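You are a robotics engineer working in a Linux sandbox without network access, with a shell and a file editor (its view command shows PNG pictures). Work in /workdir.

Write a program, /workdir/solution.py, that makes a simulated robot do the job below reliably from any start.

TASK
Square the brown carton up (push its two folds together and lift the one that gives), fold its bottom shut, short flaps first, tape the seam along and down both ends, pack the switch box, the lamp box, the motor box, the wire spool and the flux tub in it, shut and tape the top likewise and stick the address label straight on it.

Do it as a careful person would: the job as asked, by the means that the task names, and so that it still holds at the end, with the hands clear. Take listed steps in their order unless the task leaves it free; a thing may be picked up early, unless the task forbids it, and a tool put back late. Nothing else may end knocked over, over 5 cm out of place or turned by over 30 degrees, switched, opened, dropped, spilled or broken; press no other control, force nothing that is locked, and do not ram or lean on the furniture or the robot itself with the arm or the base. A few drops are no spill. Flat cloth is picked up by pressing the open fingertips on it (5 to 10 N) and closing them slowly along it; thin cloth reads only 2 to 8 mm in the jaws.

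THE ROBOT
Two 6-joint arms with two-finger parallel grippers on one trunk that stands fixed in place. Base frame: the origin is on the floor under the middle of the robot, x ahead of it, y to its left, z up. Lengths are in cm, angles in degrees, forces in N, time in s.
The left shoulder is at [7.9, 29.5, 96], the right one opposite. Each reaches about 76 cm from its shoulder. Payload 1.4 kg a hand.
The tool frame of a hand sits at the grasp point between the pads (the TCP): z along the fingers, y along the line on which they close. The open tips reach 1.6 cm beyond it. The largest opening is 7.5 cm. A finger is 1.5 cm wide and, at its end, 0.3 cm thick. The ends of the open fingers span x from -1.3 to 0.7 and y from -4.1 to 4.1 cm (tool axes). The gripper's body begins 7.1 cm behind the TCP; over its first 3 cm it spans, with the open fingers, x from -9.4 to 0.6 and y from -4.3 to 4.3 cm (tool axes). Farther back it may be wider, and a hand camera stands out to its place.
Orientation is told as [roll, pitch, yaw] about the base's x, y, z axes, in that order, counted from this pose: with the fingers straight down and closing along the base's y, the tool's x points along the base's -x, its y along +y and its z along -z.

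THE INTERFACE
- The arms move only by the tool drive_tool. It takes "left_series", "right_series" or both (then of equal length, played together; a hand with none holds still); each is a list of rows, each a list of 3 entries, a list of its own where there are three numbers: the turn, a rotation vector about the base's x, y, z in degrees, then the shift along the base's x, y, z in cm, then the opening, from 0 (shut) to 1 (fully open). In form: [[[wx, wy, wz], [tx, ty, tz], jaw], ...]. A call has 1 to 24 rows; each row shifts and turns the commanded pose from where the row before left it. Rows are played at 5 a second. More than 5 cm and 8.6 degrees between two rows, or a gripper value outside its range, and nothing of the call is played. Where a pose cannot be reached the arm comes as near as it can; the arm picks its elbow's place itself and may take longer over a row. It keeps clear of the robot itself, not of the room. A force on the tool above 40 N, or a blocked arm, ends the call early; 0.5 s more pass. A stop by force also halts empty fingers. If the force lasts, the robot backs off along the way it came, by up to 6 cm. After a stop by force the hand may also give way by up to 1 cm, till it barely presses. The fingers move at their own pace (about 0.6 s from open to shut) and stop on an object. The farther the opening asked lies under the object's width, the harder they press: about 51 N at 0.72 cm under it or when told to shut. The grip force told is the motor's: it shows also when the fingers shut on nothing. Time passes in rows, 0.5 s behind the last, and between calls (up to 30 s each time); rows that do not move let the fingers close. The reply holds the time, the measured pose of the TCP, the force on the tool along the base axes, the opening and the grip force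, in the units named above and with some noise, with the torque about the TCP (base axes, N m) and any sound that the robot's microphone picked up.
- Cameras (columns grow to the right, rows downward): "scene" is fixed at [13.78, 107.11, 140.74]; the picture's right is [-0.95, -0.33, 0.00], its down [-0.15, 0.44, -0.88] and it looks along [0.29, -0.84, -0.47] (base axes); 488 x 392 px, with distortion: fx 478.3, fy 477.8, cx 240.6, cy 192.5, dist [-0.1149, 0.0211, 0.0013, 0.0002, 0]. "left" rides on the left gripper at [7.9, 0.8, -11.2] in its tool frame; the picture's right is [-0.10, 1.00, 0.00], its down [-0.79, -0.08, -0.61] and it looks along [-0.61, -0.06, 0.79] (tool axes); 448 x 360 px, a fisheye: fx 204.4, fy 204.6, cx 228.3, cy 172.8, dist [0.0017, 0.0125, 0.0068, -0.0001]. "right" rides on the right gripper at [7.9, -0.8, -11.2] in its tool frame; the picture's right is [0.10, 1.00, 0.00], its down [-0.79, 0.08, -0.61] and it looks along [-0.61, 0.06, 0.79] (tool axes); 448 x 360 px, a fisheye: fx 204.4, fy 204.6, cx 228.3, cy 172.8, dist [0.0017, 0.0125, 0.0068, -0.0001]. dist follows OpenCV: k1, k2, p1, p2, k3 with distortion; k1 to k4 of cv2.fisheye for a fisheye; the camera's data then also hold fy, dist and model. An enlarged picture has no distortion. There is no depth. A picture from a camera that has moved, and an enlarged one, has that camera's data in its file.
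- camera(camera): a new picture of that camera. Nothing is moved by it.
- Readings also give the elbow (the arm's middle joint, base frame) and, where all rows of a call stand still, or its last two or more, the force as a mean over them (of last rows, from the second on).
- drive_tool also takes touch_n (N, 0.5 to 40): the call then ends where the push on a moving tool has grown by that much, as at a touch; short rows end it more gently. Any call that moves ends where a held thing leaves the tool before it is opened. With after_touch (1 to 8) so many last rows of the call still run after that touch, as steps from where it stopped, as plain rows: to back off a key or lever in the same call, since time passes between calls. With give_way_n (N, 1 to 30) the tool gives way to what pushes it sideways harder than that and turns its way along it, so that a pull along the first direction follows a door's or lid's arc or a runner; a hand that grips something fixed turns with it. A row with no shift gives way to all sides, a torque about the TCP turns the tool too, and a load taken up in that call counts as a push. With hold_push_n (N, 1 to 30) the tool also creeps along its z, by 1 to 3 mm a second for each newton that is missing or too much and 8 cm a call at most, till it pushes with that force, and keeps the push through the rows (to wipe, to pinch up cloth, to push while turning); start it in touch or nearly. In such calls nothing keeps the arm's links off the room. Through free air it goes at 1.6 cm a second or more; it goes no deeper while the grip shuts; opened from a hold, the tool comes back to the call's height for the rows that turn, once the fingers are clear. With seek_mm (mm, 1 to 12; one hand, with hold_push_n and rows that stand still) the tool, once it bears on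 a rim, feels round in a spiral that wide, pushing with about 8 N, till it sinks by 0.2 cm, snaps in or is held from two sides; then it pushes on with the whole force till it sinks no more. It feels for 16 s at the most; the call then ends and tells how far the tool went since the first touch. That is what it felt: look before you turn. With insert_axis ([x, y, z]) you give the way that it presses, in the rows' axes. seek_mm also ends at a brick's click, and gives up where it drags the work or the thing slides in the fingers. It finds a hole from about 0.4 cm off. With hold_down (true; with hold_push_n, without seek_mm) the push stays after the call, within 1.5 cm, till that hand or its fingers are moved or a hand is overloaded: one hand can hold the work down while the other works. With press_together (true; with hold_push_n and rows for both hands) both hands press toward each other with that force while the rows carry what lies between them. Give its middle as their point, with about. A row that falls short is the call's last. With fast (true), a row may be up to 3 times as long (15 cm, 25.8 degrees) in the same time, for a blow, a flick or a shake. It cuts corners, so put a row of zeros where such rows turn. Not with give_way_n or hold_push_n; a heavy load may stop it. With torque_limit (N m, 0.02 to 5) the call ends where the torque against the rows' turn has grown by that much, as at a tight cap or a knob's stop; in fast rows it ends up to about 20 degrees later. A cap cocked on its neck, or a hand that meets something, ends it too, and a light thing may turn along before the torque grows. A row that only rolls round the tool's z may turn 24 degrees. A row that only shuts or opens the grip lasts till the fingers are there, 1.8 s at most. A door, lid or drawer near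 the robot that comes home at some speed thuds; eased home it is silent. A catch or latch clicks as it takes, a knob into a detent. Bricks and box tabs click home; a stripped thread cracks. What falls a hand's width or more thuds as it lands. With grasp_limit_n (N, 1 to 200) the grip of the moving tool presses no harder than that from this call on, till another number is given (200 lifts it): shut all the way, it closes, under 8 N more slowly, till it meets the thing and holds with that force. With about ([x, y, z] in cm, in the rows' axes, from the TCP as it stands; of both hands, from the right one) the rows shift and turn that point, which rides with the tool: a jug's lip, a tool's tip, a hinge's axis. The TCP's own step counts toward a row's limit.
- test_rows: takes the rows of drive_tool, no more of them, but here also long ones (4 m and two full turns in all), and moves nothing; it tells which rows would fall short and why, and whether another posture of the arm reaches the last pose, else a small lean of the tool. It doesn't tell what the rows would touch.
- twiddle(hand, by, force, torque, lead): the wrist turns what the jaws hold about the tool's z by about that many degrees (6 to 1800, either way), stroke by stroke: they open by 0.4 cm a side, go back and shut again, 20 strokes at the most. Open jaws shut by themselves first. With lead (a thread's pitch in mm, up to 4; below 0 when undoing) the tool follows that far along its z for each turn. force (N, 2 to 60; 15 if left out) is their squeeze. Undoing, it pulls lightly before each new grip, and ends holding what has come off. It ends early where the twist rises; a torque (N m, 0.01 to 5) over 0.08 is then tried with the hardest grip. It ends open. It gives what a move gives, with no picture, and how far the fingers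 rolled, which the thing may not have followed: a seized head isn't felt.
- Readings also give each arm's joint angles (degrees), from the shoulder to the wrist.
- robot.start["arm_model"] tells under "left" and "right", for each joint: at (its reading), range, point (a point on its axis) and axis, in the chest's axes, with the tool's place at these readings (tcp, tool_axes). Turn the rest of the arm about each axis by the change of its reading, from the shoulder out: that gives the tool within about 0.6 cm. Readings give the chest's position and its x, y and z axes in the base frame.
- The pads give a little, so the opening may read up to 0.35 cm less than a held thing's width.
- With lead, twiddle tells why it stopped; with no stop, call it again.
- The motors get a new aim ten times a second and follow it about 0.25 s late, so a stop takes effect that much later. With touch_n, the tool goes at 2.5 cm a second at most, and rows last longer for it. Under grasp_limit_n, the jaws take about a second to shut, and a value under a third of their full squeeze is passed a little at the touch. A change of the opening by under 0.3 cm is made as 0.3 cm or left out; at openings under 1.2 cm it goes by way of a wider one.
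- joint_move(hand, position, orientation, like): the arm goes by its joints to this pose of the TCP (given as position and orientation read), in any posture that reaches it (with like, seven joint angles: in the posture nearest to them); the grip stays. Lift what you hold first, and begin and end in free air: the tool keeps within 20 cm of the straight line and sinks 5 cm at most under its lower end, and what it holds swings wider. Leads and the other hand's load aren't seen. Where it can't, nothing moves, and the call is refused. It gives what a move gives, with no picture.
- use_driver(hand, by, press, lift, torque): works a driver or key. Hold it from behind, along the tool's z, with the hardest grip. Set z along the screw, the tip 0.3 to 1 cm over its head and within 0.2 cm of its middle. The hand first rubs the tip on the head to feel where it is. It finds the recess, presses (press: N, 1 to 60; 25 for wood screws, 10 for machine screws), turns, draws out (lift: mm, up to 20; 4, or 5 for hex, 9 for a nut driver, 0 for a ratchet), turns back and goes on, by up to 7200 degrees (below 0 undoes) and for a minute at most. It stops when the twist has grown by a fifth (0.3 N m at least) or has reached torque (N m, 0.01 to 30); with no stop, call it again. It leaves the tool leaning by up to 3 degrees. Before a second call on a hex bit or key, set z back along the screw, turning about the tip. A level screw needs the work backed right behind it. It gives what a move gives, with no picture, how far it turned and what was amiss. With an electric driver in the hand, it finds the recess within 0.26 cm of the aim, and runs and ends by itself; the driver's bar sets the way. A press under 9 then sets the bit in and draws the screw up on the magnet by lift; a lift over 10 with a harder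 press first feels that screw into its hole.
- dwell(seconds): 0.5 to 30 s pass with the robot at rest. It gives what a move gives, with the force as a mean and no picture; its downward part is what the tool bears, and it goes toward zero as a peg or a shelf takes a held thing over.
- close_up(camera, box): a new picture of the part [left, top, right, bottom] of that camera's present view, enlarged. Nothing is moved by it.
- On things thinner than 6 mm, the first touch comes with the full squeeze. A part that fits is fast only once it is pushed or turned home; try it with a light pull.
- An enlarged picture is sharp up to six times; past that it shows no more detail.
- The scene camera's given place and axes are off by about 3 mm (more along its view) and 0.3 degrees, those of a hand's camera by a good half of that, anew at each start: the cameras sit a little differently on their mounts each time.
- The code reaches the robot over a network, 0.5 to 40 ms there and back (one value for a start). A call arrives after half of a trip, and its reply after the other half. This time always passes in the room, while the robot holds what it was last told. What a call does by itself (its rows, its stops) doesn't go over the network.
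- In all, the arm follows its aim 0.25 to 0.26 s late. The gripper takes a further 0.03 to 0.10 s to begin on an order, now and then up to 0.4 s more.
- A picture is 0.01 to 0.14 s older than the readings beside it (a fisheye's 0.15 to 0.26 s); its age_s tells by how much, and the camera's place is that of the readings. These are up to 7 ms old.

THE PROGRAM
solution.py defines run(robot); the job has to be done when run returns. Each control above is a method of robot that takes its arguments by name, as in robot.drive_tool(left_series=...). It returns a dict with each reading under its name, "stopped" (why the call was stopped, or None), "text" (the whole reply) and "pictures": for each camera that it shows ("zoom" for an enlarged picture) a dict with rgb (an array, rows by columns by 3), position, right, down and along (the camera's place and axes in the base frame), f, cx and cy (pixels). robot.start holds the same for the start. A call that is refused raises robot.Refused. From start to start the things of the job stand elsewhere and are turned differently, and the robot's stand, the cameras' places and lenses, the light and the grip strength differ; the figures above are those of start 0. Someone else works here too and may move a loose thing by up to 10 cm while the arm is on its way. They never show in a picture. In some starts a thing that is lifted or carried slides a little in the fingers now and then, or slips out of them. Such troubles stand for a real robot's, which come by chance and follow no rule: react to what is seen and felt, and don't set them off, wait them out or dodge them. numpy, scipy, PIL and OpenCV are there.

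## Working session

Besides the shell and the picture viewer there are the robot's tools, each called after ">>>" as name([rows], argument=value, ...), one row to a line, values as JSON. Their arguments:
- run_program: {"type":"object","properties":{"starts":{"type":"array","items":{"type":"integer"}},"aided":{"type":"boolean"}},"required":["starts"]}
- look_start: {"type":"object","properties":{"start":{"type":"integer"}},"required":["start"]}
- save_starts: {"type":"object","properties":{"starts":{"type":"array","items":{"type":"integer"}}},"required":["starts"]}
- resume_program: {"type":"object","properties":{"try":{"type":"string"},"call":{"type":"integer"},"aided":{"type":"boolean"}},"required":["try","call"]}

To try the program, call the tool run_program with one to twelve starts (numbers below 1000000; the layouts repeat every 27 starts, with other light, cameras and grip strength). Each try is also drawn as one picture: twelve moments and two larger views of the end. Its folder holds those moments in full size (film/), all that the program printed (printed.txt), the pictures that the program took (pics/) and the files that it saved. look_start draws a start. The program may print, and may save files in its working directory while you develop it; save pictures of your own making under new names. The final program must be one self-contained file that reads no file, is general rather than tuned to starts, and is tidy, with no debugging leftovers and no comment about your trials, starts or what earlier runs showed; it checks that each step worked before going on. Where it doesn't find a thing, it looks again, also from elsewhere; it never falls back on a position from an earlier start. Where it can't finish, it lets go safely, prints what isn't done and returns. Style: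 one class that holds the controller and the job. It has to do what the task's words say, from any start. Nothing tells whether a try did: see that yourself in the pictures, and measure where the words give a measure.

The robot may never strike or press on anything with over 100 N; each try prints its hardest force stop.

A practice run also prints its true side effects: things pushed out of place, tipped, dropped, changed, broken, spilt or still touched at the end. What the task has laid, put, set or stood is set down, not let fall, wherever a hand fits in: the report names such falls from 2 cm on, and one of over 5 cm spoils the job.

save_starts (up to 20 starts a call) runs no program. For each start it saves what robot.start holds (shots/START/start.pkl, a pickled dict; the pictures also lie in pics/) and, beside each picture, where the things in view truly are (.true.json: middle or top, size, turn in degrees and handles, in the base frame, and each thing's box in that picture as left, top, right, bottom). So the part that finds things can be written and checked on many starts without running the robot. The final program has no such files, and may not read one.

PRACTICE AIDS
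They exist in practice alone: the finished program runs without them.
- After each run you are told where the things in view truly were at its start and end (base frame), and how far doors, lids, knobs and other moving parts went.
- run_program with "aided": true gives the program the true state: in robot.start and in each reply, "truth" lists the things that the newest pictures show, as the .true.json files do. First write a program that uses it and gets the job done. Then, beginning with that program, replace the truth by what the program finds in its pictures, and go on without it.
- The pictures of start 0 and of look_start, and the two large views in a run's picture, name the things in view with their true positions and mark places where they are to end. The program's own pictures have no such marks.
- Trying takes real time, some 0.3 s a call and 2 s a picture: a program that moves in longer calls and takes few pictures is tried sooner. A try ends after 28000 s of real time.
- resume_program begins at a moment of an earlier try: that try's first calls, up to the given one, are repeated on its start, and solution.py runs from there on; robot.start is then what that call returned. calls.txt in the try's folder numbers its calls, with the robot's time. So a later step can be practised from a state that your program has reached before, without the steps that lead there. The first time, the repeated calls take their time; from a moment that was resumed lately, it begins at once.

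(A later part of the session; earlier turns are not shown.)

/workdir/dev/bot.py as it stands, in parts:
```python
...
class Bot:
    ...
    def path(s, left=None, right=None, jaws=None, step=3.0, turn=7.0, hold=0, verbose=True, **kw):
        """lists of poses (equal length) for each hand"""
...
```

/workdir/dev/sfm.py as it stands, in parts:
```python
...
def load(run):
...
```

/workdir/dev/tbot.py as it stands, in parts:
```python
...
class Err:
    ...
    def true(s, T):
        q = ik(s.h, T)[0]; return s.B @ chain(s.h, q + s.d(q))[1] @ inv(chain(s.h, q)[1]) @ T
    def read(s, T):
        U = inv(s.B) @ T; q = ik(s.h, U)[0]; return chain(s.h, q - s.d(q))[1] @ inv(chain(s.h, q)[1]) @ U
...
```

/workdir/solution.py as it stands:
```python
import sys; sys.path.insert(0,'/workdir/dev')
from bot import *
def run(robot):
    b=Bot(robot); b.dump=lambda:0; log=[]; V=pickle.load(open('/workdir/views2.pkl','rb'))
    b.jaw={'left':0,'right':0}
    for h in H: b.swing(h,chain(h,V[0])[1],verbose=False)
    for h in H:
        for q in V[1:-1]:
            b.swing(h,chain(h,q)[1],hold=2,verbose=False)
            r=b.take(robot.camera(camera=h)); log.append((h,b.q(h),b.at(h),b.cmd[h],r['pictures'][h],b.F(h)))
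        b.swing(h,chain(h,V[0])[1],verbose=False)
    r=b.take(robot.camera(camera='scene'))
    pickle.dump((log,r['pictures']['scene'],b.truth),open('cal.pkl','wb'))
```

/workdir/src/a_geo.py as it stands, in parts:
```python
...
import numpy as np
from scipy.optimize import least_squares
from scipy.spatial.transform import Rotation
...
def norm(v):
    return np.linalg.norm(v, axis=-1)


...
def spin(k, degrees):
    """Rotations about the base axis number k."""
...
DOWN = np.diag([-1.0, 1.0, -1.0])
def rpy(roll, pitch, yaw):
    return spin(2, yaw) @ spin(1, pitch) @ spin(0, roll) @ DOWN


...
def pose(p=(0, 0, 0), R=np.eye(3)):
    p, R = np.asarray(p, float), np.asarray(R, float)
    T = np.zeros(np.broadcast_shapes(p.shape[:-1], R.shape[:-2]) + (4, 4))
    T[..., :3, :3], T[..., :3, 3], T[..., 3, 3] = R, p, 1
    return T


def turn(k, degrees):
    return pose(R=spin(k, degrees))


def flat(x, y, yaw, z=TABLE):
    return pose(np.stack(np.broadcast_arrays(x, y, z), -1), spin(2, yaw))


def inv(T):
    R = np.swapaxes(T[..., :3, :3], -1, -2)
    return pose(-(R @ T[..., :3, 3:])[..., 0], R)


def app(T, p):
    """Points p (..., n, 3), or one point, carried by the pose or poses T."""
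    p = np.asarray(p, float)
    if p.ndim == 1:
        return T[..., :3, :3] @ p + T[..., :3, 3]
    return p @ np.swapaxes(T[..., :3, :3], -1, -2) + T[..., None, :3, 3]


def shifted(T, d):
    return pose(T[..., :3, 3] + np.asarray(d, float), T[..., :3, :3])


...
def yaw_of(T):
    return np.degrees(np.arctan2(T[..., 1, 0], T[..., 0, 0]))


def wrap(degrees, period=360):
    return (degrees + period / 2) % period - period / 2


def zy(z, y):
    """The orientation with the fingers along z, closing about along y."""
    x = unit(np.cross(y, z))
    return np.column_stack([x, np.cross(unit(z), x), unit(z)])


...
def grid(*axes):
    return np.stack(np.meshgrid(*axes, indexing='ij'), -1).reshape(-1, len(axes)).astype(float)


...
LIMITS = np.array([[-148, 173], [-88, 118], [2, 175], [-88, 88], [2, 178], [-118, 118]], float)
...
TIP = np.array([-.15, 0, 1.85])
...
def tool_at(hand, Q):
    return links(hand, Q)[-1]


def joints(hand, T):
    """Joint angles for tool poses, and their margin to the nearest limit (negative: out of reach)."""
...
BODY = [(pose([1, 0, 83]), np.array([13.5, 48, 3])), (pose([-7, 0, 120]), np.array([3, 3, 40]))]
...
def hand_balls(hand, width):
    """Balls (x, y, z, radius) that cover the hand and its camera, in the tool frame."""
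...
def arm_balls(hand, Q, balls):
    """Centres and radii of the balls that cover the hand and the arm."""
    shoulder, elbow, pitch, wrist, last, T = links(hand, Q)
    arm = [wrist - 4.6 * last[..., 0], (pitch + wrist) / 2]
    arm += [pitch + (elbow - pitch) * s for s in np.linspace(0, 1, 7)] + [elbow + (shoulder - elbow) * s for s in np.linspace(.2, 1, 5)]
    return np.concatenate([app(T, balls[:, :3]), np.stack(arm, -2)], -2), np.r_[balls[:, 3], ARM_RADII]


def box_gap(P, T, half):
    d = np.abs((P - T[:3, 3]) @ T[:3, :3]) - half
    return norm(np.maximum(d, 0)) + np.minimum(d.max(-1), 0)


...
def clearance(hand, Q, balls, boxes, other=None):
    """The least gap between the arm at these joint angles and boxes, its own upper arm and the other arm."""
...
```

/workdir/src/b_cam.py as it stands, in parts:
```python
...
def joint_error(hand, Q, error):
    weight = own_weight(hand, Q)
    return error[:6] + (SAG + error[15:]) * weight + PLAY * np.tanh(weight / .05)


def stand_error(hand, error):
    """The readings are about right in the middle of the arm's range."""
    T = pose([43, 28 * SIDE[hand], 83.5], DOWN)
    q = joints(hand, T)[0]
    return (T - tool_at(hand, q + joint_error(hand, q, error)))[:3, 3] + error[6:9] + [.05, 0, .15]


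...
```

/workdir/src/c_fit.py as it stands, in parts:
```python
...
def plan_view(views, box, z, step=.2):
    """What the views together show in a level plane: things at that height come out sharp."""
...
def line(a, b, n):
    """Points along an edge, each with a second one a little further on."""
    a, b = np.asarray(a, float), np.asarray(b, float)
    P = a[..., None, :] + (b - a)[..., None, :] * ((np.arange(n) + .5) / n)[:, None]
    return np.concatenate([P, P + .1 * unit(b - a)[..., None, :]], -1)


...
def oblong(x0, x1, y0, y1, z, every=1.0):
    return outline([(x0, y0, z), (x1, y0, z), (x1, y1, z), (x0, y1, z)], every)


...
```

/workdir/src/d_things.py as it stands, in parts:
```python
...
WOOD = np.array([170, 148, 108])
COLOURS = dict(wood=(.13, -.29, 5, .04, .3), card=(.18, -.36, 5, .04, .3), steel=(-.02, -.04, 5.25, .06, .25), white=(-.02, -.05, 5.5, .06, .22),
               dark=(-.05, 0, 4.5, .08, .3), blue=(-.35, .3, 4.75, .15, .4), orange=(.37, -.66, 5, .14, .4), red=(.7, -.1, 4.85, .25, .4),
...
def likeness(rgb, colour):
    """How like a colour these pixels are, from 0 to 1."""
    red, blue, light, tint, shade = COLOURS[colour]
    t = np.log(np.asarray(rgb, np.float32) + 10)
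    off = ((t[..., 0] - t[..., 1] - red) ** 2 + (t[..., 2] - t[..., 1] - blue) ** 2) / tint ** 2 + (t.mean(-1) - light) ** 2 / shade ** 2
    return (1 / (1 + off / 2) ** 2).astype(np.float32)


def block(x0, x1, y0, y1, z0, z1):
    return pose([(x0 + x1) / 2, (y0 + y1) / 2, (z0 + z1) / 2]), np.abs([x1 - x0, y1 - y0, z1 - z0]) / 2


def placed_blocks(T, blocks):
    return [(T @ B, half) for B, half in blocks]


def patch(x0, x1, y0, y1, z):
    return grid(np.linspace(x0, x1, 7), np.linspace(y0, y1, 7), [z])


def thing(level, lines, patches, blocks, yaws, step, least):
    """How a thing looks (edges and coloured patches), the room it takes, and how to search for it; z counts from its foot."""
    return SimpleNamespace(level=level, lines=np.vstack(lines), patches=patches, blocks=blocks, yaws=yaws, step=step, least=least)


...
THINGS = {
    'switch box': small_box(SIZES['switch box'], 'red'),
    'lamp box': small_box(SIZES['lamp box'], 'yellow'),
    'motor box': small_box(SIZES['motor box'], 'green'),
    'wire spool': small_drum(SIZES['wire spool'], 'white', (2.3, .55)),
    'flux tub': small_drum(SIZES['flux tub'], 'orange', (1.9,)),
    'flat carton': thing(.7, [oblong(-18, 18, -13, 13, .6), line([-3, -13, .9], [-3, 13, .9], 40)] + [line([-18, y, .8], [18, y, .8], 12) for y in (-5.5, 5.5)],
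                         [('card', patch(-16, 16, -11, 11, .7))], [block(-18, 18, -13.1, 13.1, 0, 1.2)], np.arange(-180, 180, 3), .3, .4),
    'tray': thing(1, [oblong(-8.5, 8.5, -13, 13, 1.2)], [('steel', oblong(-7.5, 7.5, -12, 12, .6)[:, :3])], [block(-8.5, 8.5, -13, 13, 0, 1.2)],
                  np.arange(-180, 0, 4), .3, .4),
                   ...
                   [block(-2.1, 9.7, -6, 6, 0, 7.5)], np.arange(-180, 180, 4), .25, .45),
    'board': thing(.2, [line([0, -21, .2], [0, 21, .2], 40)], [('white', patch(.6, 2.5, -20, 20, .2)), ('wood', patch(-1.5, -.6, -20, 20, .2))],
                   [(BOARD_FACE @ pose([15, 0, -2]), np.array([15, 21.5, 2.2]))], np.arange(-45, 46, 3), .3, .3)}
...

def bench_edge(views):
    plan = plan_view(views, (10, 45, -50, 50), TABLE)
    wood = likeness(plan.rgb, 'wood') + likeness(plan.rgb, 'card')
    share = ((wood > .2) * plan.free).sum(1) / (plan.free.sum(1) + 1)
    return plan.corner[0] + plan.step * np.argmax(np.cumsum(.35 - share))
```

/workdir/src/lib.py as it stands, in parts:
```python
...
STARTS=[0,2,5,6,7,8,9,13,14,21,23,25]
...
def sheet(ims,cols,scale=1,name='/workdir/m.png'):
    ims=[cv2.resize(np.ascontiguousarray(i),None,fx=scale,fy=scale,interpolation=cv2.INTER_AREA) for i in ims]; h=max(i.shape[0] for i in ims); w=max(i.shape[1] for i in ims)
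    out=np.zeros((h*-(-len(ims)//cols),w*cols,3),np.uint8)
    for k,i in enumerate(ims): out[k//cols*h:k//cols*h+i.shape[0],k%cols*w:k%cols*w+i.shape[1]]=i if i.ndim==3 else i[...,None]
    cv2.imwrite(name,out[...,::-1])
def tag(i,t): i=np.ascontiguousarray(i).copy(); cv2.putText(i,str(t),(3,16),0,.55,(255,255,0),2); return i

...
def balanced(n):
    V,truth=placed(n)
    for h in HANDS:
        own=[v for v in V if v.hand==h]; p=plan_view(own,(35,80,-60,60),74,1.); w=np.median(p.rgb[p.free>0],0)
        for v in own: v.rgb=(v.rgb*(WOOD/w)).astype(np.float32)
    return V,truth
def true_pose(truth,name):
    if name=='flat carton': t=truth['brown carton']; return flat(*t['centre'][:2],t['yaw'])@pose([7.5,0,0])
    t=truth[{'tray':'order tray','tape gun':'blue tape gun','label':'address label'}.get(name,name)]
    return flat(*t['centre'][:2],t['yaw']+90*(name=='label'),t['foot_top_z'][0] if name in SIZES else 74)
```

```bash
cd /workdir; export OMP_NUM_THREADS=1 OPENBLAS_NUM_THREADS=1; python - <<'E'
import re
s=open('src/d_things.py').read()
old=s[s.index("    'flat carton': thing("):s.index("    'tray': thing(")]
new="""    'flat carton': thing(.9, [oblong(-2.7, 17.8, y * 5.6, y * 13.1, 1, 1.5) for y in (-1, 1)] + [oblong(-17.7, -3.35, y * 5.2, y * 12.8, .8, 1.5) for y in (-1, 1)]
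                         + [line([x, y * 5.6, 1.1], [x, y * 12.7, 1.1], 12) for x in (-3.35, -2.7) for y in (-1, 1)]
                         + [line([x, -5.5, .6], [x, 5.5, .6], 8) for x in (-18, 18)],
                         [('card', patch(-16, 16, -11, 11, .7))], [block(-18, 18, -13.1, 13.1, 0, 1.2)], np.arange(-180, 180, 3), .3, .4),
"""
s=s.replace(old,new).replace("white=(-.02, -.05, 5.5, .06, .22)","white=(-.02, -.05, 5.55, .08, .3)").replace("[('white', patch(.6, 2.5","[('steel', patch(.6, 2.5")
open('src/d_things.py','w').write(s)
E
cat > t21.py <<'E'
import sys; sys.path.insert(0,'src')
from lib import *
GUN_MID=pose([0,0,2.9])
def gun_grasp(slope,x,side):
    a=np.radians(slope); return pose([x,-1.72,-.5],zy([np.cos(a),0,-np.sin(a)],side*Y))
def rim_points(blocks): return np.vstack([app(B,oblong(-h[0],h[0],-h[1],h[1],0,2)[:,:3]) for B,h in blocks])
def floor_gap(T,P,boxes):
    P=app(T,P*[1,1,0]+[0,0,.6]); return np.min([box_gap(P,B,h+[0,0,9]).min(-1) for B,h in boxes],0)
o={**pickle.load(open('/workdir/found0.pkl','rb')),**pickle.load(open('/workdir/found1.pkl','rb'))}
ims=[]
for n in range(27):
    th={}
    for c in ['scene','left','right']:
        for t in json.load(open(f'shots/{n}/pics/000_{c}.true.json'))['things']: th[t['name']]=t
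    if 'brown carton' not in th: continue
    F=true_pose(th,'flat carton'); L=true_pose(th,'label'); x=F[0,3]
    edge=o[n]['edge'] if n in o else 33 if x>=50 else 28 if x>=46 else 23 if x>=41 else 18
    tray=true_pose(th,'tray') if 'order tray' in th else flat(*true_pose(th,'switch box')[:2,3],-90)
    fixed=placed_blocks(L,THINGS['label'].blocks+[block(-4.5,0,-3,3,0,7.5)])+placed_blocks(tray,THINGS['tray'].blocks)+[block(edge+45,edge+60,-35,35,0,20)]
    zone=[block(-18,18,-13.1,13.1,0,1),block(-20.5,23,-6,6,0,1)]
    C=grid(np.arange(43,48.1,1),np.arange(-10,10,1),[-90]); g=floor_gap(flat(*C.T),rim_points(zone),fixed); k=np.argmax(np.minimum(g,2.5)-.05*norm(C[:,:2]-[45.5,3])); sq=flat(*C[k])
    boxes=fixed+placed_blocks(F,zone[:1])+placed_blocks(sq,zone)+placed_blocks(flat(43,0,-35),[block(-15,15,-13,13,0,1)])
    G=grid(np.arange(20,60,1.5),np.arange(-80,-10,1.5),np.arange(-180,180,7.5)); T=flat(*G.T)
    m=np.min([joints('right',shifted(T@GUN_MID@gr,Z*up))[1] for gr in (gun_grasp(80,-7.5,1),gun_grasp(85,-6,-1)) for up in (0,7)],0)
    on=app(T,[[-3,-3,0],[-3,3,0],[3.6,1,0],[11,-5,0],[8,4,0]])[...,0].min(-1)-edge
    ok=(m>3)&(on>0); G,T,m,on=G[ok],T[ok],m[ok],on[ok]
    gap=floor_gap(T,rim_points(THINGS['tape gun'].blocks),boxes); s=np.minimum(gap,3)+np.minimum(m,12)/4+np.minimum(on,3)/2; i=s.argmax()
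    print(n,'edge %.0f'%edge,'square',C[k][:2],'%.1f'%g[k],'park',G[i],'m %.0f gap %.1f on %.1f'%(m[i],gap[i],on[i]),'feeder',L[:2,3].round(0))
E
python t21.py
```

```text
0 edge 33 square [45. -6.] 2.8 park [ 39.5 -66.5  15. ] m 14 gap 3.2 on 3.0 feeder [ 52. -51.]
1 edge 33 square [45.  3.] 7.4 park [ 41.  -66.5  15. ] m 12 gap 19.6 on 4.3 feeder [ 60. -36.]
2 edge 23 square [45.  3.] 4.7 park [ 29. -74.   0.] m 14 gap 32.3 on 3.0 feeder [ 49. -31.]
3 edge 33 square [45.  3.] 8.6 park [ 41.  -66.5  15. ] m 12 gap 14.4 on 4.3 feeder [ 49. -37.]
4 edge 23 square [45.  0.] 2.9 park [ 29. -74.   0.] m 14 gap 18.4 on 3.0 feeder [ 47. -45.]
5 edge 23 square [45. -2.] 3.4 park [ 29. -74.   0.] m 14 gap 17.3 on 3.2 feeder [ 49. -49.]
6 edge 28 square [45.  3.] 4.8 park [ 35.  -71.    7.5] m 13 gap 15.7 on 3.6 feeder [ 47. -42.]
7 edge 18 square [45. -6.] 2.8 park [ 24.5 -77.   -7.5] m 13 gap 18.9 on 3.1 feeder [ 48. -52.]
8 edge 18 square [45.  3.] 8.4 park [ 24.5 -77.   -7.5] m 13 gap 28.8 on 3.3 feeder [ 41. -38.]
9 edge 33 square [45.  3.] 3.5 park [ 39.5 -66.5  15. ] m 14 gap 12.1 on 3.0 feeder [ 54. -43.]
10 edge 33 square [45.  3.] 8.9 park [ 41.  -66.5  15. ] m 12 gap 18.8 on 4.3 feeder [ 58. -36.]
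11 edge 33 square [45.  3.] 9.2 park [ 41.  -66.5  15. ] m 12 gap 13.1 on 4.3 feeder [ 50. -39.]
12 edge 28 square [45.  3.] 8.5 park [ 35.  -71.    7.5] m 13 gap 27.5 on 3.6 feeder [ 58. -34.]
13 edge 33 square [45.  3.] 6.3 park [ 39.5 -66.5  15. ] m 14 gap 22.0 on 3.0 feeder [ 54. -32.]
14 edge 18 square [45.  3.] 3.5 park [ 24.5 -77.   -7.5] m 13 gap 23.1 on 3.3 feeder [ 42. -44.]
15 edge 33 square [45.  3.] 4.2 park [ 41.  -66.5  15. ] m 12 gap 14.7 on 4.3 feeder [ 52. -38.]
17 edge 18 square [45.  3.] 3.5 park [ 24.5 -77.   -7.5] m 13 gap 27.7 on 3.1 feeder [ 45. -40.]
18 edge 33 square [45.  3.] 4.5 park [ 41.  -66.5  15. ] m 12 gap 13.9 on 4.3 feeder [ 57. -41.]
20 edge 23 square [45. -1.] 2.5 park [ 29. -74.   0.] m 14 gap 16.5 on 3.0 feeder [ 44. -46.]
21 edge 28 square [45.  3.] 5.8 park [ 35.  -71.    7.5] m 13 gap 30.1 on 3.8 feeder [ 55. -30.]
22 edge 33 square [45.  3.] 8.5 park [ 41.  -66.5  15. ] m 12 gap 20.9 on 4.3 feeder [ 64. -36.]
23 edge 28 square [45.  3.] 9.3 park [ 35.  -71.    7.5] m 13 gap 32.4 on 3.6 feeder [ 60. -30.]
24 edge 33 square [45.  3.] 10.2 park [ 41.  -66.5  15. ] m 12 gap 19.3 on 4.3 feeder [ 61. -37.]
25 edge 28 square [45.  3.] 5.5 park [ 35.  -71.    7.5] m 13 gap 24.4 on 3.8 feeder [ 48. -34.]
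26 edge 33 square [45.  3.] 5.2 park [ 41.  -66.5  15. ] m 12 gap 15.0 on 4.3 feeder [ 59. -40.]
```

```bash
cd /workdir; export OMP_NUM_THREADS=1 OPENBLAS_NUM_THREADS=1; cat > t20.py <<'E'
import sys; sys.path.insert(0,'src')
from lib import *
ims=[]
for n in STARTS:
    V,truth=balanced(n); p=plan_view(V,(10,75,-105,-25),74,.3); im=np.clip(p.rgb,0,255).astype(np.uint8)
    for y in range(-100,-25,10): im[::5,int((y+105)/.3)]=255
    ims.append(tag(im[::-1,::-1],n))
sheet(ims,4,1.1)
E
python t20.py
```

```text
(no output)
```

View /workdir/m.png

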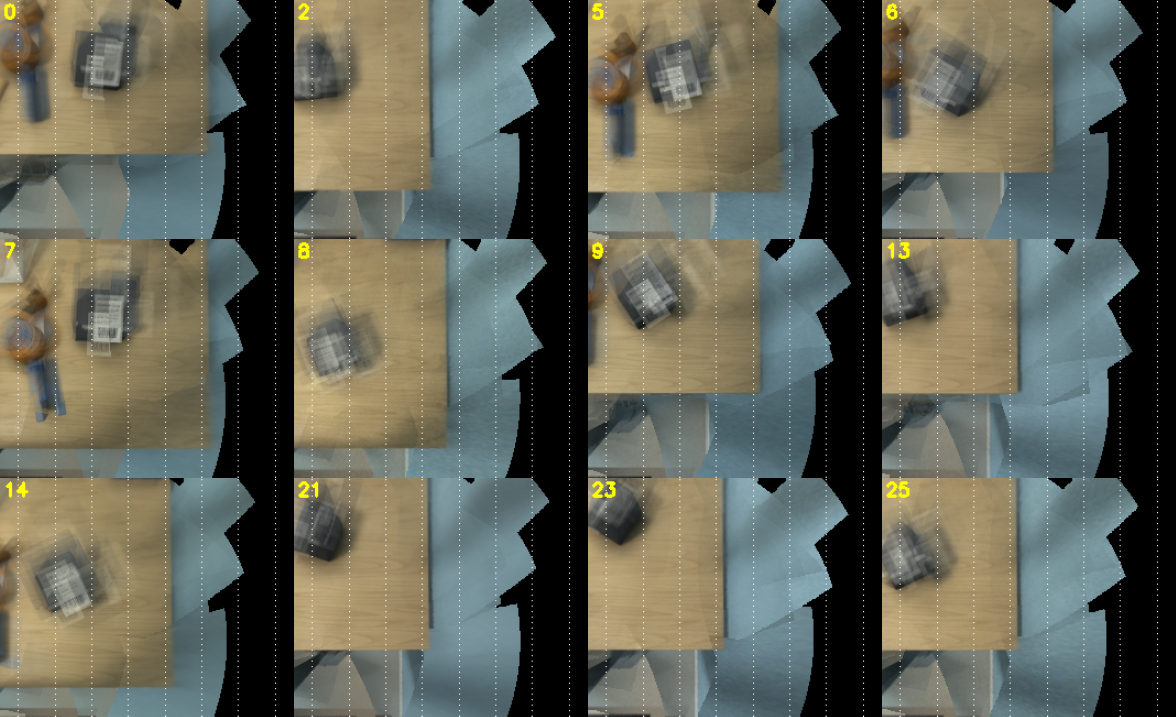

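```bash
cd /workdir; export OMP_NUM_THREADS=1 OPENBLAS_NUM_THREADS=1; python - <<'E'
s=open('src/d_things.py').read()
s=s[:s.index('def bench_edge')]+'''def bench_edges(views):
    """The x of the bench's front edge and the y of its right end."""
    plan = plan_view(views, (10, 60, -100, 50), TABLE, .4)
    wood = (likeness(plan.rgb, 'wood') + likeness(plan.rgb, 'card') > .1) * plan.free
    front = np.argmax(np.cumsum(.35 - wood.sum(1) / (plan.free.sum(1) + 1)))
    end = np.argmax(np.cumsum(.35 - wood[front:].sum(0) / (plan.free[front:].sum(0) + 1)))
    return plan.corner[:2] + plan.step * np.array([front, end])
'''
open('src/d_things.py','w').write(s)
s=open('t21.py').read()
s=s.replace("    tray=true_pose","    end=bench_edges(balanced(n)[0]) if n in STARTS else [0,-62+5*min(0,round((L[1,3]+33)/5))]; print(end,end=' '); end=end[1]\n    tray=true_pose")
s=s.replace("+[block(edge+45","+[block(0,99,end-20,end,0,160),block(edge+45")
s=s.replace("i=s.argmax()","""
    Q=np.stack([joints('right',shifted(T@GUN_MID@gr,Z*up))[0] for gr in (gun_grasp(80,-7.5,1),gun_grasp(85,-6,-1)) for up in (0,)]); c=clearance('right',Q,hand_balls('right',5.5),BODY+fixed).min(0); s+=np.minimum(c,3); i=s.argmax()""").replace("; \n","\n").replace("'m %.0f gap %.1f on %.1f'%(m[i],gap[i],on[i])","'m %.0f gap %.1f on %.1f c %.1f'%(m[i],gap[i],on[i],c[i])").replace("(m>3)&(on>0)","(m>3)&(on>0)&(G[:,1]>end)")
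open('t21.py','w').write(s)
E
python t21.py
```

```text
[ 32.4 -80.8] 0 edge 33 square [45. -6.] 2.8 park [ 41.  -42.5  37.5] m 14 gap 3.3 on 4.0 c 3.2 feeder [ 52. -51.]
[0, -67] 1 edge 33 square [45.  3.] 7.4 park [ 41.  -48.5 -90. ] m 17 gap 3.1 on 3.0 c 5.5 feeder [ 60. -36.]
[ 22.8 -62. ] 2 edge 23 square [45.  3.] 4.7 park [ 30.5 -42.5 -82.5] m 18 gap 3.5 on 4.0 c 5.5 feeder [ 49. -31.]
[0, -67] 3 edge 33 square [45.  3.] 8.6 park [ 38.  -47.  -82.5] m 10 gap 2.8 on 1.5 c 3.6 feeder [ 49. -37.]
[0, -72] 4 edge 23 square [45.  0.] 2.9 park [ 30.5 -57.5   7.5] m 13 gap 3.7 on 4.1 c 3.4 feeder [ 47. -45.]
[ 22.8 -76. ] 5 edge 23 square [45. -2.] 3.4 park [ 30.5 -60.5   7.5] m 14 gap 4.7 on 4.3 c 4.4 feeder [ 49. -49.]
[ 28.  -71.2] 6 edge 28 square [45.  3.] 4.8 park [ 35. -35.  45.] m 17 gap 3.3 on 2.8 c 3.5 feeder [ 47. -42.]
[ 17.6 -80.8] 7 edge 18 square [45. -6.] 2.8 park [ 24.5 -66.5   0. ] m 18 gap 8.0 on 3.5 c 4.4 feeder [ 48. -52.]
[ 17.6 -66.4] 8 edge 18 square [45.  3.] 8.4 park [ 26. -47. -90.] m 12 gap 4.0 on 3.2 c 4.9 feeder [ 41. -38.]
[ 32.8 -71.2] 9 edge 33 square [45.  3.] 3.5 park [ 39.5 -45.5 -82.5] m 13 gap 3.3 on 3.2 c 5.5 feeder [ 54. -43.]
[0, -67] 10 edge 33 square [45.  3.] 8.9 park [ 41.  -48.5 -90. ] m 17 gap 3.1 on 3.0 c 5.5 feeder [ 58. -36.]
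[0, -67] 11 edge 33 square [45.  3.] 9.2 park [ 38.  -45.5 -82.5] m 13 gap 2.5 on 1.5 c 4.4 feeder [ 50. -39.]
[0, -62] 12 edge 28 square [45.  3.] 8.5 park [ 35.  -42.5 -82.5] m 18 gap 3.5 on 3.5 c 5.5 feeder [ 58. -34.]
[ 32.8 -62. ] 13 edge 33 square [45.  3.] 6.3 park [ 39.5 -42.5 -82.5] m 19 gap 3.5 on 3.2 c 5.5 feeder [ 54. -32.]
[ 17.6 -71.6] 14 edge 18 square [45.  3.] 3.5 park [ 24.5 -57.5   0. ] m 15 gap 6.5 on 3.7 c 4.3 feeder [ 42. -44.]
[0, -67] 15 edge 33 square [45.  3.] 4.2 park [ 41.  -48.5 -90. ] m 17 gap 3.1 on 3.0 c 3.2 feeder [ 52. -38.]
[0, -67] 17 edge 18 square [45.  3.] 3.5 park [ 26. -47. -90.] m 12 gap 4.6 on 3.0 c 4.9 feeder [ 45. -40.]
[0, -72] 18 edge 33 square [45.  3.] 4.5 park [ 41. -50. -90.] m 14 gap 6.6 on 3.0 c 5.5 feeder [ 57. -41.]
[0, -77] 20 edge 23 square [45. -1.] 2.5 park [ 30.5 -62.    7.5] m 15 gap 4.3 on 4.1 c 3.8 feeder [ 44. -46.]
[ 27.6 -61.6] 21 edge 28 square [45.  3.] 5.8 park [ 35. -44.  30.] m 15 gap 3.1 on 3.1 c 3.2 feeder [ 55. -30.]
[0, -67] 22 edge 33 square [45.  3.] 8.5 park [ 41.  -48.5 -90. ] m 17 gap 3.1 on 3.0 c 5.5 feeder [ 64. -36.]
[ 27.6 -62. ] 23 edge 28 square [45.  3.] 9.3 park [ 35.  -42.5 -82.5] m 18 gap 3.5 on 3.5 c 5.5 feeder [ 60. -30.]
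[0, -67] 24 edge 33 square [45.  3.] 10.2 park [ 41.  -48.5 -90. ] m 17 gap 3.1 on 3.0 c 5.5 feeder [ 61. -37.]
[ 27.6 -62. ] 25 edge 28 square [45.  3.] 5.5 park [ 35.  -42.5 -82.5] m 18 gap 3.5 on 3.7 c 5.5 feeder [ 48. -34.]
[0, -67] 26 edge 33 square [45.  3.] 5.2 park [ 41.  -48.5 -90. ] m 17 gap 3.1 on 3.0 c 5.5 feeder [ 59. -40.]
```

```bash
cd /workdir; tail -n +3 runs/074_start1/solution.py | cut -c1-250; cut -c1-170 runs/074_start1/printed.txt | tail -12; tail -n +2 solution.py | cut -c1-220; grep -E "short done|long done|taped|hold" runs/06[7-9]_start1/printed.txt runs/07[0-2]_start1/printed.txt | cut -c1-190 | tail -12
```

```text
def run(robot):
    b=TBot(robot,1); b.pic('scene'); S=b.memo['S']
    c,y=b.T('address label'); L=pose(c,rot(Z,y+90)); b.memo['L']=L; a=(15,30,20)
    transit(b,'left',look_pose('left',np.array([52,-12,88.]),c),jaw=1)
    transit(b,'right',L@label_grip(*a,5),jaw=.35); b.cam('right'); lab(b,'before')
    T=L@label_grip(*a); b.mv(right=T,step=1,verbose=False); settle(b,'right',T); lab(b,'at'); zoom_on(b,'left',c-X*3,16)
    b.grip('right',0,verbose=False); lab(b,'shut'); zoom_on(b,'left',c-X*3,16)
    for d in ((-.3,0,1),(-.7,0,1.5),(-1,0,2),(-2,0,3)):
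        b.rel('right',d,step=.7,verbose=False); lab(b,'pull'); zoom_on(b,'left',c-X*3+Z*2,22)
    b.cam('right')
    b.dump()
STATE nearest 0 0.1826129717376352
   SHORT ['left hand out of reach, approached as far as the arm can: row 6 (row 6: the arm would meet the other arm; short by 1.1 cm and 4.0 degrees)']
   route left 5 10.9s
   route right 4 12.7s
#6 before [60.3, -36.1, 81.5] [5.6, 9.0, 0.0] -87.0 0 [81.4, 81.6] [ 2.3 -0.3 -3.6] 2.66 
   settled right [ 0.06 -0.04 -0.03]
#8 at [60.3, -36.1, 81.5] [5.6, 9.0, 0.0] -87.0 0 [81.4, 81.6] [ 1.4 -1.  -1.9] 2.66 
#11 shut [61.0, -36.7, 82.9] [5.6, 9.0, 0.0] -97.0 16 [81.5, 84.3] [-1.3 -0.8  3.4] 0.03 
#14 pull [60.6, -36.6, 82.9] [5.6, 9.0, 0.0] -97.0 17 [81.5, 84.4] [ 1.2 -0.2 -1.4] 0.03 
#17 pull [59.2, -36.4, 83.1] [5.6, 9.0, 0.0] -98.0 18 [81.5, 84.6] [ 1.2  0.4 -4.1] 0.03 
#20 pull [58.0, -35.9, 84.1] [5.6, 9.0, 0.0] -98.0 30 [81.5, 86.7] [ 1.8  0.  -1.4] 0.03 
#23 pull [55.7, -35.7, 86.3] [5.6, 9.0, 0.0] -98.0 41 [82.9, 89.6] [ 1.5 -0.3  0.2] 0.03 
from bot import *
def run(robot):
    b=Bot(robot); b.dump=lambda:0; log=[]; V=pickle.load(open('/workdir/views2.pkl','rb'))
    b.jaw={'left':0,'right':0}
    for h in H: b.swing(h,chain(h,V[0])[1],verbose=False)
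    for h in H:
        for q in V[1:-1]:
            b.swing(h,chain(h,q)[1],hold=2,verbose=False)
            r=b.take(robot.camera(camera=h)); log.append((h,b.q(h),b.at(h),b.cmd[h],r['pictures'][h],b.F(h)))
        b.swing(h,chain(h,V[0])[1],verbose=False)
    r=b.take(robot.camera(camera='scene'))
    pickle.dump((log,r['pictures']['scene'],b.truth),open('cal.pkl','wb'))
runs/067_start1/printed.txt:#45 long done [43.8  2.5 79.7] x[ 0.79 -0.62  0.  ] z[-0. -0.  1.] w89 bt=50 fb=90 ft=50 lt=91 rt=91 
runs/068_start1/printed.txt:#9 hold [43.8  2.5 79.7] x[ 0.79 -0.62 -0.  ] z[ 0. -0.  1.] w89 bt=50 ft=50 lb=90 lt=91 rt=91 
runs/068_start1/printed.txt:#10 hold [43.8  2.5 79.7] x[ 0.79 -0.62 -0.  ] z[ 0. -0.  1.] w89 bt=69 ft=69 lb=90 lt=91 rt=91 
runs/068_start1/printed.txt:#11 hold [43.8  2.6 79.7] x[ 0.78 -0.62 -0.  ] z[ 0. -0.  1.] w89 bt=89 ft=89 lb=90 lt=91 rt=91 
runs/068_start1/printed.txt:#12 hold [43.8  2.6 79.7] x[ 0.78 -0.62 -0.  ] z[ 0. -0.  1.] w89 bt=90 ft=90 lb=90 lt=91 rt=91 
runs/068_start1/printed.txt:#13 hold [43.8  2.6 79.7] x[ 0.78 -0.62 -0.  ] z[ 0. -0.  1.] w89 bt=90 ft=90 lb=90 lt=91 rt=91 
runs/068_start1/printed.txt:#31 hold2 [36.6  8.7 79.7] x[ 0.69 -0.72 -0.  ] z[-0. -0.  1.] w89 bt=90 fb=90 ft=90 lb=90 lt=91 rt=91 
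runs/068_start1/printed.txt:#48 taped [31.2 11.3 79.7] x[ 0.31 -0.95  0.  ] z[-0. -0.  1.] w89 bt=90 fb=90 ft=90 lt=92 rt=93 
runs/069_start1/printed.txt:#14 hold2 [43.8  2.6 79.7] x[ 0.78 -0.62  0.  ] z[-0.  0.  1.] w89 bb=90 bt=90 fb=90 ft=90 lt=91 
runs/069_start1/printed.txt:#28 taped [44.2  2.9 80.8] x[ 0.77 -0.64  0.01] z[-0.09 -0.1   0.99] w89 bb=90 bt=90 fb=90 ft=90 lt=91  heard: snap
runs/072_start1/printed.txt:#14 hold2 [43.8  2.6 79.7] x[ 0.78 -0.62 -0.  ] z[-0. -0.  1.] w89 bt=90 fb=90 ft=90 lt=91 rt=91 
runs/072_start1/printed.txt:#29 taped [43.8  2.6 79.7] x[ 0.78 -0.62  0.  ] z[-0. -0.  1.] w89 bt=90 fb=90 ft=90 lt=91 rt=91 
```

```bash
cd /workdir; cat > src/e_carton.py <<'E'


# ---------------------------------------------------------------- the opened carton

# Its walls and flaps: the short ones at the left and right end of the seam, the near and the far long one.
L, R, N, F = range(4)
HALF_WALL = np.array([7.85, 7.85, 10.85, 10.85])
FLAP, OPEN_DEPTH, SHUT_DEPTH = 7.5, 18.7, 11.55


def carton(x, y, yaw, skew=0, flaps=(0, 0, 0, 0), depth=OPEN_DEPTH, lying=False):
    """A carton with the middle of its upper (if lying: nearer) rim over x, y; a flap's angle is 0 when straight, 90 when shut."""
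    return SimpleNamespace(numbers=np.array([x, y, yaw, skew, *flaps], float), depth=depth, lying=lying)


def rim(box, numbers=None):
    """The frame in the middle of the rim: x along the seam, y to the far wall, z out of the carton."""
    x, y, yaw = (box.numbers if numbers is None else numbers).T[:3]
    return flat(x, y, yaw) @ (pose([0, 0, 7.85], spin(0, 90)) if box.lying else pose([0, 0, box.depth]))


def hinges(box, numbers=None):
    """Frames on the four hinges (x along, y outward, z along the wall), and those of the flaps on them."""
    numbers = box.numbers if numbers is None else numbers
    skew = spin(2, -numbers[..., 3])
    H = np.stack([pose([-10.67, 0, -.4], skew) @ turn(2, 90), pose([10.67, 0, -.4], skew) @ turn(2, -90),
                  pose(-7.67 * skew[..., 1], spin(2, 180)), pose(7.67 * skew[..., 1])], -3)
    H = rim(box, numbers)[..., None, :, :] @ H
    return H, H @ turn(0, numbers[..., 4:])


def plates(box, numbers=None):
    out = []
    for wall, flap, half in zip(*hinges(box, numbers), HALF_WALL):
        out += placed_blocks(wall, [block(-half, half, -.18, .18, -box.depth, 0)]) + placed_blocks(flap, [block(.5 - half, half - .5, -.18, .18, 0, FLAP)])
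    return out


def flap_axes(box, k, angle):
    return hinges(box)[0][k] @ turn(0, angle)
E
cat > src/f_plan.py <<'E'


# ---------------------------------------------------------------- finding ways

JOINT_LEVERS = np.array([.7, .7, .5, .35, .3, .15])


def reading_for(hand, T, error):
    """The pose that the arm reads when its tool truly is at T, or as near as the joints allow."""
    Q = q = joints(hand, shifted(T, -stand_error(hand, error)))[0]
    for _ in range(2):
        q = Q - joint_error(hand, q, error)
    return tool_at(hand, np.clip(q, LIMITS[:, 0] + .5, LIMITS[:, 1] - .5))


def between(a, b, step):
    return np.linspace(a, b, int(norm((b - a) * JOINT_LEVERS) / step) + 2)[1:]


def route(start, goal, gap, room):
    """Joint angles that lead from start to goal with this much room, less only near the ends; or None."""
    ends = np.array([start, goal])
    tight = np.minimum(gap(ends), room) - .25

    def free(Q):
        return gap(Q) >= np.minimum((tight + .15 * norm((Q[:, None] - ends) * JOINT_LEVERS)).min(1), room)

    def clear(a, b):
        Q = between(a, b, 1)
        return free(Q[::-4]).all() and free(Q).all()

    if clear(start, goal):
        return [start, goal]
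    rng = np.random.default_rng(0)
    for count in (300, 800):
        along = start + (goal - start) * np.clip(rng.uniform(-.6, 1.6, (count, 1)), 0, 1)
        nodes = np.clip(along + rng.normal(size=(count, 6)) * rng.uniform(2, 30, (count, 1)), LIMITS[:, 0] + 7, LIMITS[:, 1] - 7)
        nodes = np.vstack([ends, nodes[free(nodes)]])
        cost, tried = norm((nodes[:, None] - nodes) * JOINT_LEVERS) ** 1.6 + 5, {}
        for _ in range(count // 2):
            before = dijkstra(cost, indices=1, return_predecessors=True)[1]
            way = [0]
            while way[-1] > 1 or len(way) == 1:
                way.append(before[way[-1]])
            if way[-1] < 0:
                break
            for leg in zip(way, way[1:]):
                if leg not in tried:
                    tried[leg] = clear(*nodes[list(leg)])
                if not tried[leg]:
                    cost[leg] = cost[leg[::-1]] = 0
            if all(tried[leg] for leg in zip(way, way[1:])):
                short = [0]
                while short[-1] < len(way) - 1:
                    short.append(next(k for k in range(len(way) - 1, 0, -1) if k == short[-1] + 1 or clear(nodes[way[short[-1]]], nodes[way[k]])))
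                return [nodes[way[k]] for k in short]
    return None


def floor_gap(T, blocks, boxes):
    """The gap in plan between these blocks, set down at each of the poses T, and the boxes."""
    P = app(T, np.vstack([app(B, oblong(-h[0], h[0], -h[1], h[1], 0, 2)[:, :3]) for B, h in blocks]) * [1, 1, 0] + Z)
    return np.min([box_gap(P, B, half + [0, 0, 3]).min(-1) for B, half in boxes], 0)


def place_of(T):
    return np.array([T[0, 3], T[1, 3], yaw_of(T)])


def slide_way(start, goal, blocks, boxes):
    """Places (x, y, yaw) by which these blocks slide from start to goal past the boxes."""
    start = np.r_[start[:2], goal[2] + wrap(start[2] - goal[2])]
    off = np.vstack([[0, 0, 0], np.random.default_rng(0).uniform(-1, 1, (300, 3)) * [9, 9, 5 + abs(goal[2] - start[2]) / 2]])
    via, s = (start + goal) / 2 + off, np.linspace(0, 1, 9)[1:, None]
    ways = np.concatenate([start + (via - start)[:, None] * s, via[:, None] + (goal - via)[:, None] * s], 1)
    gap = floor_gap(flat(*np.moveaxis(ways, -1, 0)), blocks, boxes)
    return np.vstack([start, ways[np.argmax(np.minimum(gap, 2).mean(1) + np.minimum(gap.min(1), 1) - .02 * norm(off * [1, 1, .3]))]])


def orientations(yaws, pitches, rolls):
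    angles = grid(yaws, pitches, rolls)
    return angles, rpy(angles[:, 2], -angles[:, 1], angles[:, 0])
E
sed -i 's/^from scipy.optimize import least_squares/from scipy.optimize import least_squares\nfrom scipy.sparse.csgraph import dijkstra/' src/a_geo.py
sed -i 's/\[a-e\]_/[a-g]_/' src/lib.py
cat > t22.py <<'E'
import sys; sys.path.insert(0,'src')
from lib import *
V=np.array(pickle.load(open('views2.pkl','rb'))); V=np.vstack([V[:-1],V[:1]]); Q=np.vstack([between(a,b,1) for a,b in zip(V,V[1:])]); P,r=arm_balls('right',Q,hand_balls('right',0))
print('survey min y',(P[...,1]-r).min(),'max x',(P[...,0]+r).max(),'min z',(P[...,2]-r).min()); 
for q in V: P,r=arm_balls('right',q,hand_balls('right',0)); print(q.round(),tool_at('right',q)[:3,3],(P[:,1]-r).min().round(1))
# hold 2 against the gun arm
GUN_BALLS = np.array([(x, -1.72, 0, 1.8) for x in (-14, -11, -8, -5, -2)] + [(3.6 + 2.4 * np.cos(a), 1 + 2.4 * np.sin(a), 0, 3.3) for a in np.arange(6) * 1.047] + [(x, y, z, 1.4) for x, y in ((14.1, -5), (12.5, -3.3), (10, -3.5)) for z in (-1.6, 1.4)])
def gun_grasp(slope,x,side):
    a=np.radians(slope); return pose([x,-1.72,-.5],zy([np.cos(a),0,-np.sin(a)],side*Y))
ROLLER=np.array([14.1,-5,0]); g=gun_grasp(85,-6,-1)
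def gun_at(x,z,be):
    Rr=spin(1,-be)@np.column_stack([-Z,np.cross(-Y,-Z),-Y]); return pose(np.array([x,0,z])-Rr@ROLLER,Rr)
print(gun_at(0,0,30)[:3,:3])
B=np.vstack([hand_balls('right',2.6),np.c_[app(inv(g),GUN_BALLS[:,:3]),GUN_BALLS[:,3]]])
way=[(.5,1.3,-20),(-2,1.3,-5),(-5,1.3,15),(-8,1.3,30),(-10.2,1.3,45),(-13,1,50),(-13,-1,52),(-12.1,-5.6,52),(-12.1,-5.6,40),(-16,-5.6,40)]
G=grid(np.arange(-180,180,10),np.arange(0,56,5),[-1,1,3],[-8,0,8])
Rs=spin(2,G[:,0])@spin(1,G[:,1])@spin(0,G[:,3])@DOWN; Rs=np.concatenate([Rs,Rs@spin(2,180)]); G=np.vstack([G,G]); sc=99; info=[]
for spot in ((43,0),(44.5,-3)):
  for depth in (18.7,11.55):
    S=rim(carton(*spot,-35,depth=depth)); Qr,m=joints('right',np.array([S@gun_at(*w)@g for w in way])); print(m.round())
    T=S@pose(np.c_[G[:,2],5.7+0*G[:,2],.5+0*G[:,2]]-Rs@TIP,Rs); Q,ml=joints('left',T); gap=np.min([clearance('left',Q,hand_balls('left',0),BODY,arm_balls('right',q,B)) for q in Qr],0); info.append((ml,gap))
ml=np.min([i[0] for i in info],0); gap=np.min([i[1] for i in info],0)
for tilt in (20,30,40,45,50,55):
    s=np.minimum(ml,12)/3+np.minimum(gap,3)-9*(G[:,1]>tilt)-np.abs(G[:,3])/20; i=s.argmax(); print(tilt,G[i],'m %.0f gap %.1f'%(ml[i],gap[i]),Rs[i][:,2],Rs[i][:,0],[round(k[1][i],1) for k in info])
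E
python t22.py
```

```text
survey min y -59.79488098804185 max x 55.916742650192035 min z 87.57366808009148
[-47.  -0. 102.  69.  87. -17.] [ 23.99 -49.9   98.73] -57.7
[  2.  15. 112.  61. 135.  74.] [ 34.01 -37.79  89.78] -40.8
[ 44.  29.  94.  17. 131.  68.] [48.76  0.42 92.38] -33.1
[ 43.  -1. 133.   4.  99.  54.] [33.78 -2.85 91.12] -33.8
[34. 48. 55. 53. 84. 22.] [47.87  2.31 90.62] -33.4
[28. 21. 70. 64. 81.  2.] [ 41.91  -7.79 102.78] -33.6
[ 59.  38.  74.  52. 122. -19.] [37.73  3.35 92.1 ] -32.8
[ -11.   26.   79.   75.   90. -101.] [ 44.07 -41.8   95.15] -52.2
[ 24.  35.  81.  69.  34. -73.] [36.75 -3.8  92.27] -33.7
[-21.  24.  91.  69.  53. -77.] [ 40.9  -36.35  92.06] -51.0
[-34. -11. 139.  24.  47. -52.] [ 34.02 -38.28  90.92] -49.0
[-29. -51. 151.  25.  83. -35.] [ 27.12 -42.26  97.42] -44.1
[ 17.  28.  88.  64. 115.  13.] [ 41.03 -25.7   91.07] -33.9
[20. 39. 65. 78. 83. 25.] [ 41.34 -13.02  92.88] -33.8
[-16.  18.  74.  77.  87. -16.] [ 39.83 -40.06 101.81] -44.8
[-30.  43.  68.  69.  55.   0.] [ 45.95 -42.06  91.1 ] -58.4
[-47.  -0. 102.  69.  87. -17.] [ 23.99 -49.9   98.73] -57.7
[[ 0.5   0.87  0.  ]
 [ 0.    0.   -1.  ]
 [-0.87  0.5   0.  ]]
[46. 59. 59. 55. 53. 54. 51. 40. 45. 49.]
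[46. 53. 45. 42. 43. 40. 34. 22. 30. 31.]
[42. 53. 57. 51. 48. 48. 45. 38. 39. 42.]
[42. 53. 43. 38. 37. 39. 32. 19. 28. 29.]
20 [-180.   20.   -1.    8.] m 12 gap -1.8 [ 0.34 -0.14 -0.93] [-0.94 -0.   -0.34] [np.float64(-1.8), np.float64(-1.8), np.float64(-1.8), np.float64(-1.8)]
30 [120.  30.   3.   0.] m 10 gap -0.2 [ 0.25 -0.43 -0.87] [ 0.43 -0.75  0.5 ] [np.float64(-0.2), np.float64(-0.2), np.float64(-0.2), np.float64(-0.2)]
40 [110.  40.  -1.   0.] m 17 gap 1.3 [ 0.22 -0.6  -0.77] [ 0.26 -0.72  0.64] [np.float64(1.3), np.float64(1.3), np.float64(1.3), np.float64(1.3)]
45 [110.  45.  -1.   0.] m 18 gap 1.4 [ 0.24 -0.66 -0.71] [ 0.24 -0.66  0.71] [np.float64(1.4), np.float64(1.4), np.float64(1.4), np.float64(1.4)]
50 [110.  50.  -1.   0.] m 19 gap 1.4 [ 0.26 -0.72 -0.64] [ 0.22 -0.6   0.77] [np.float64(1.4), np.float64(1.4), np.float64(1.4), np.float64(1.4)]
55 [110.  55.  -1.   0.] m 20 gap 1.4 [ 0.28 -0.77 -0.57] [ 0.2  -0.54  0.82] [np.float64(1.4), np.float64(1.4), np.float64(1.4), np.float64(1.4)]
```

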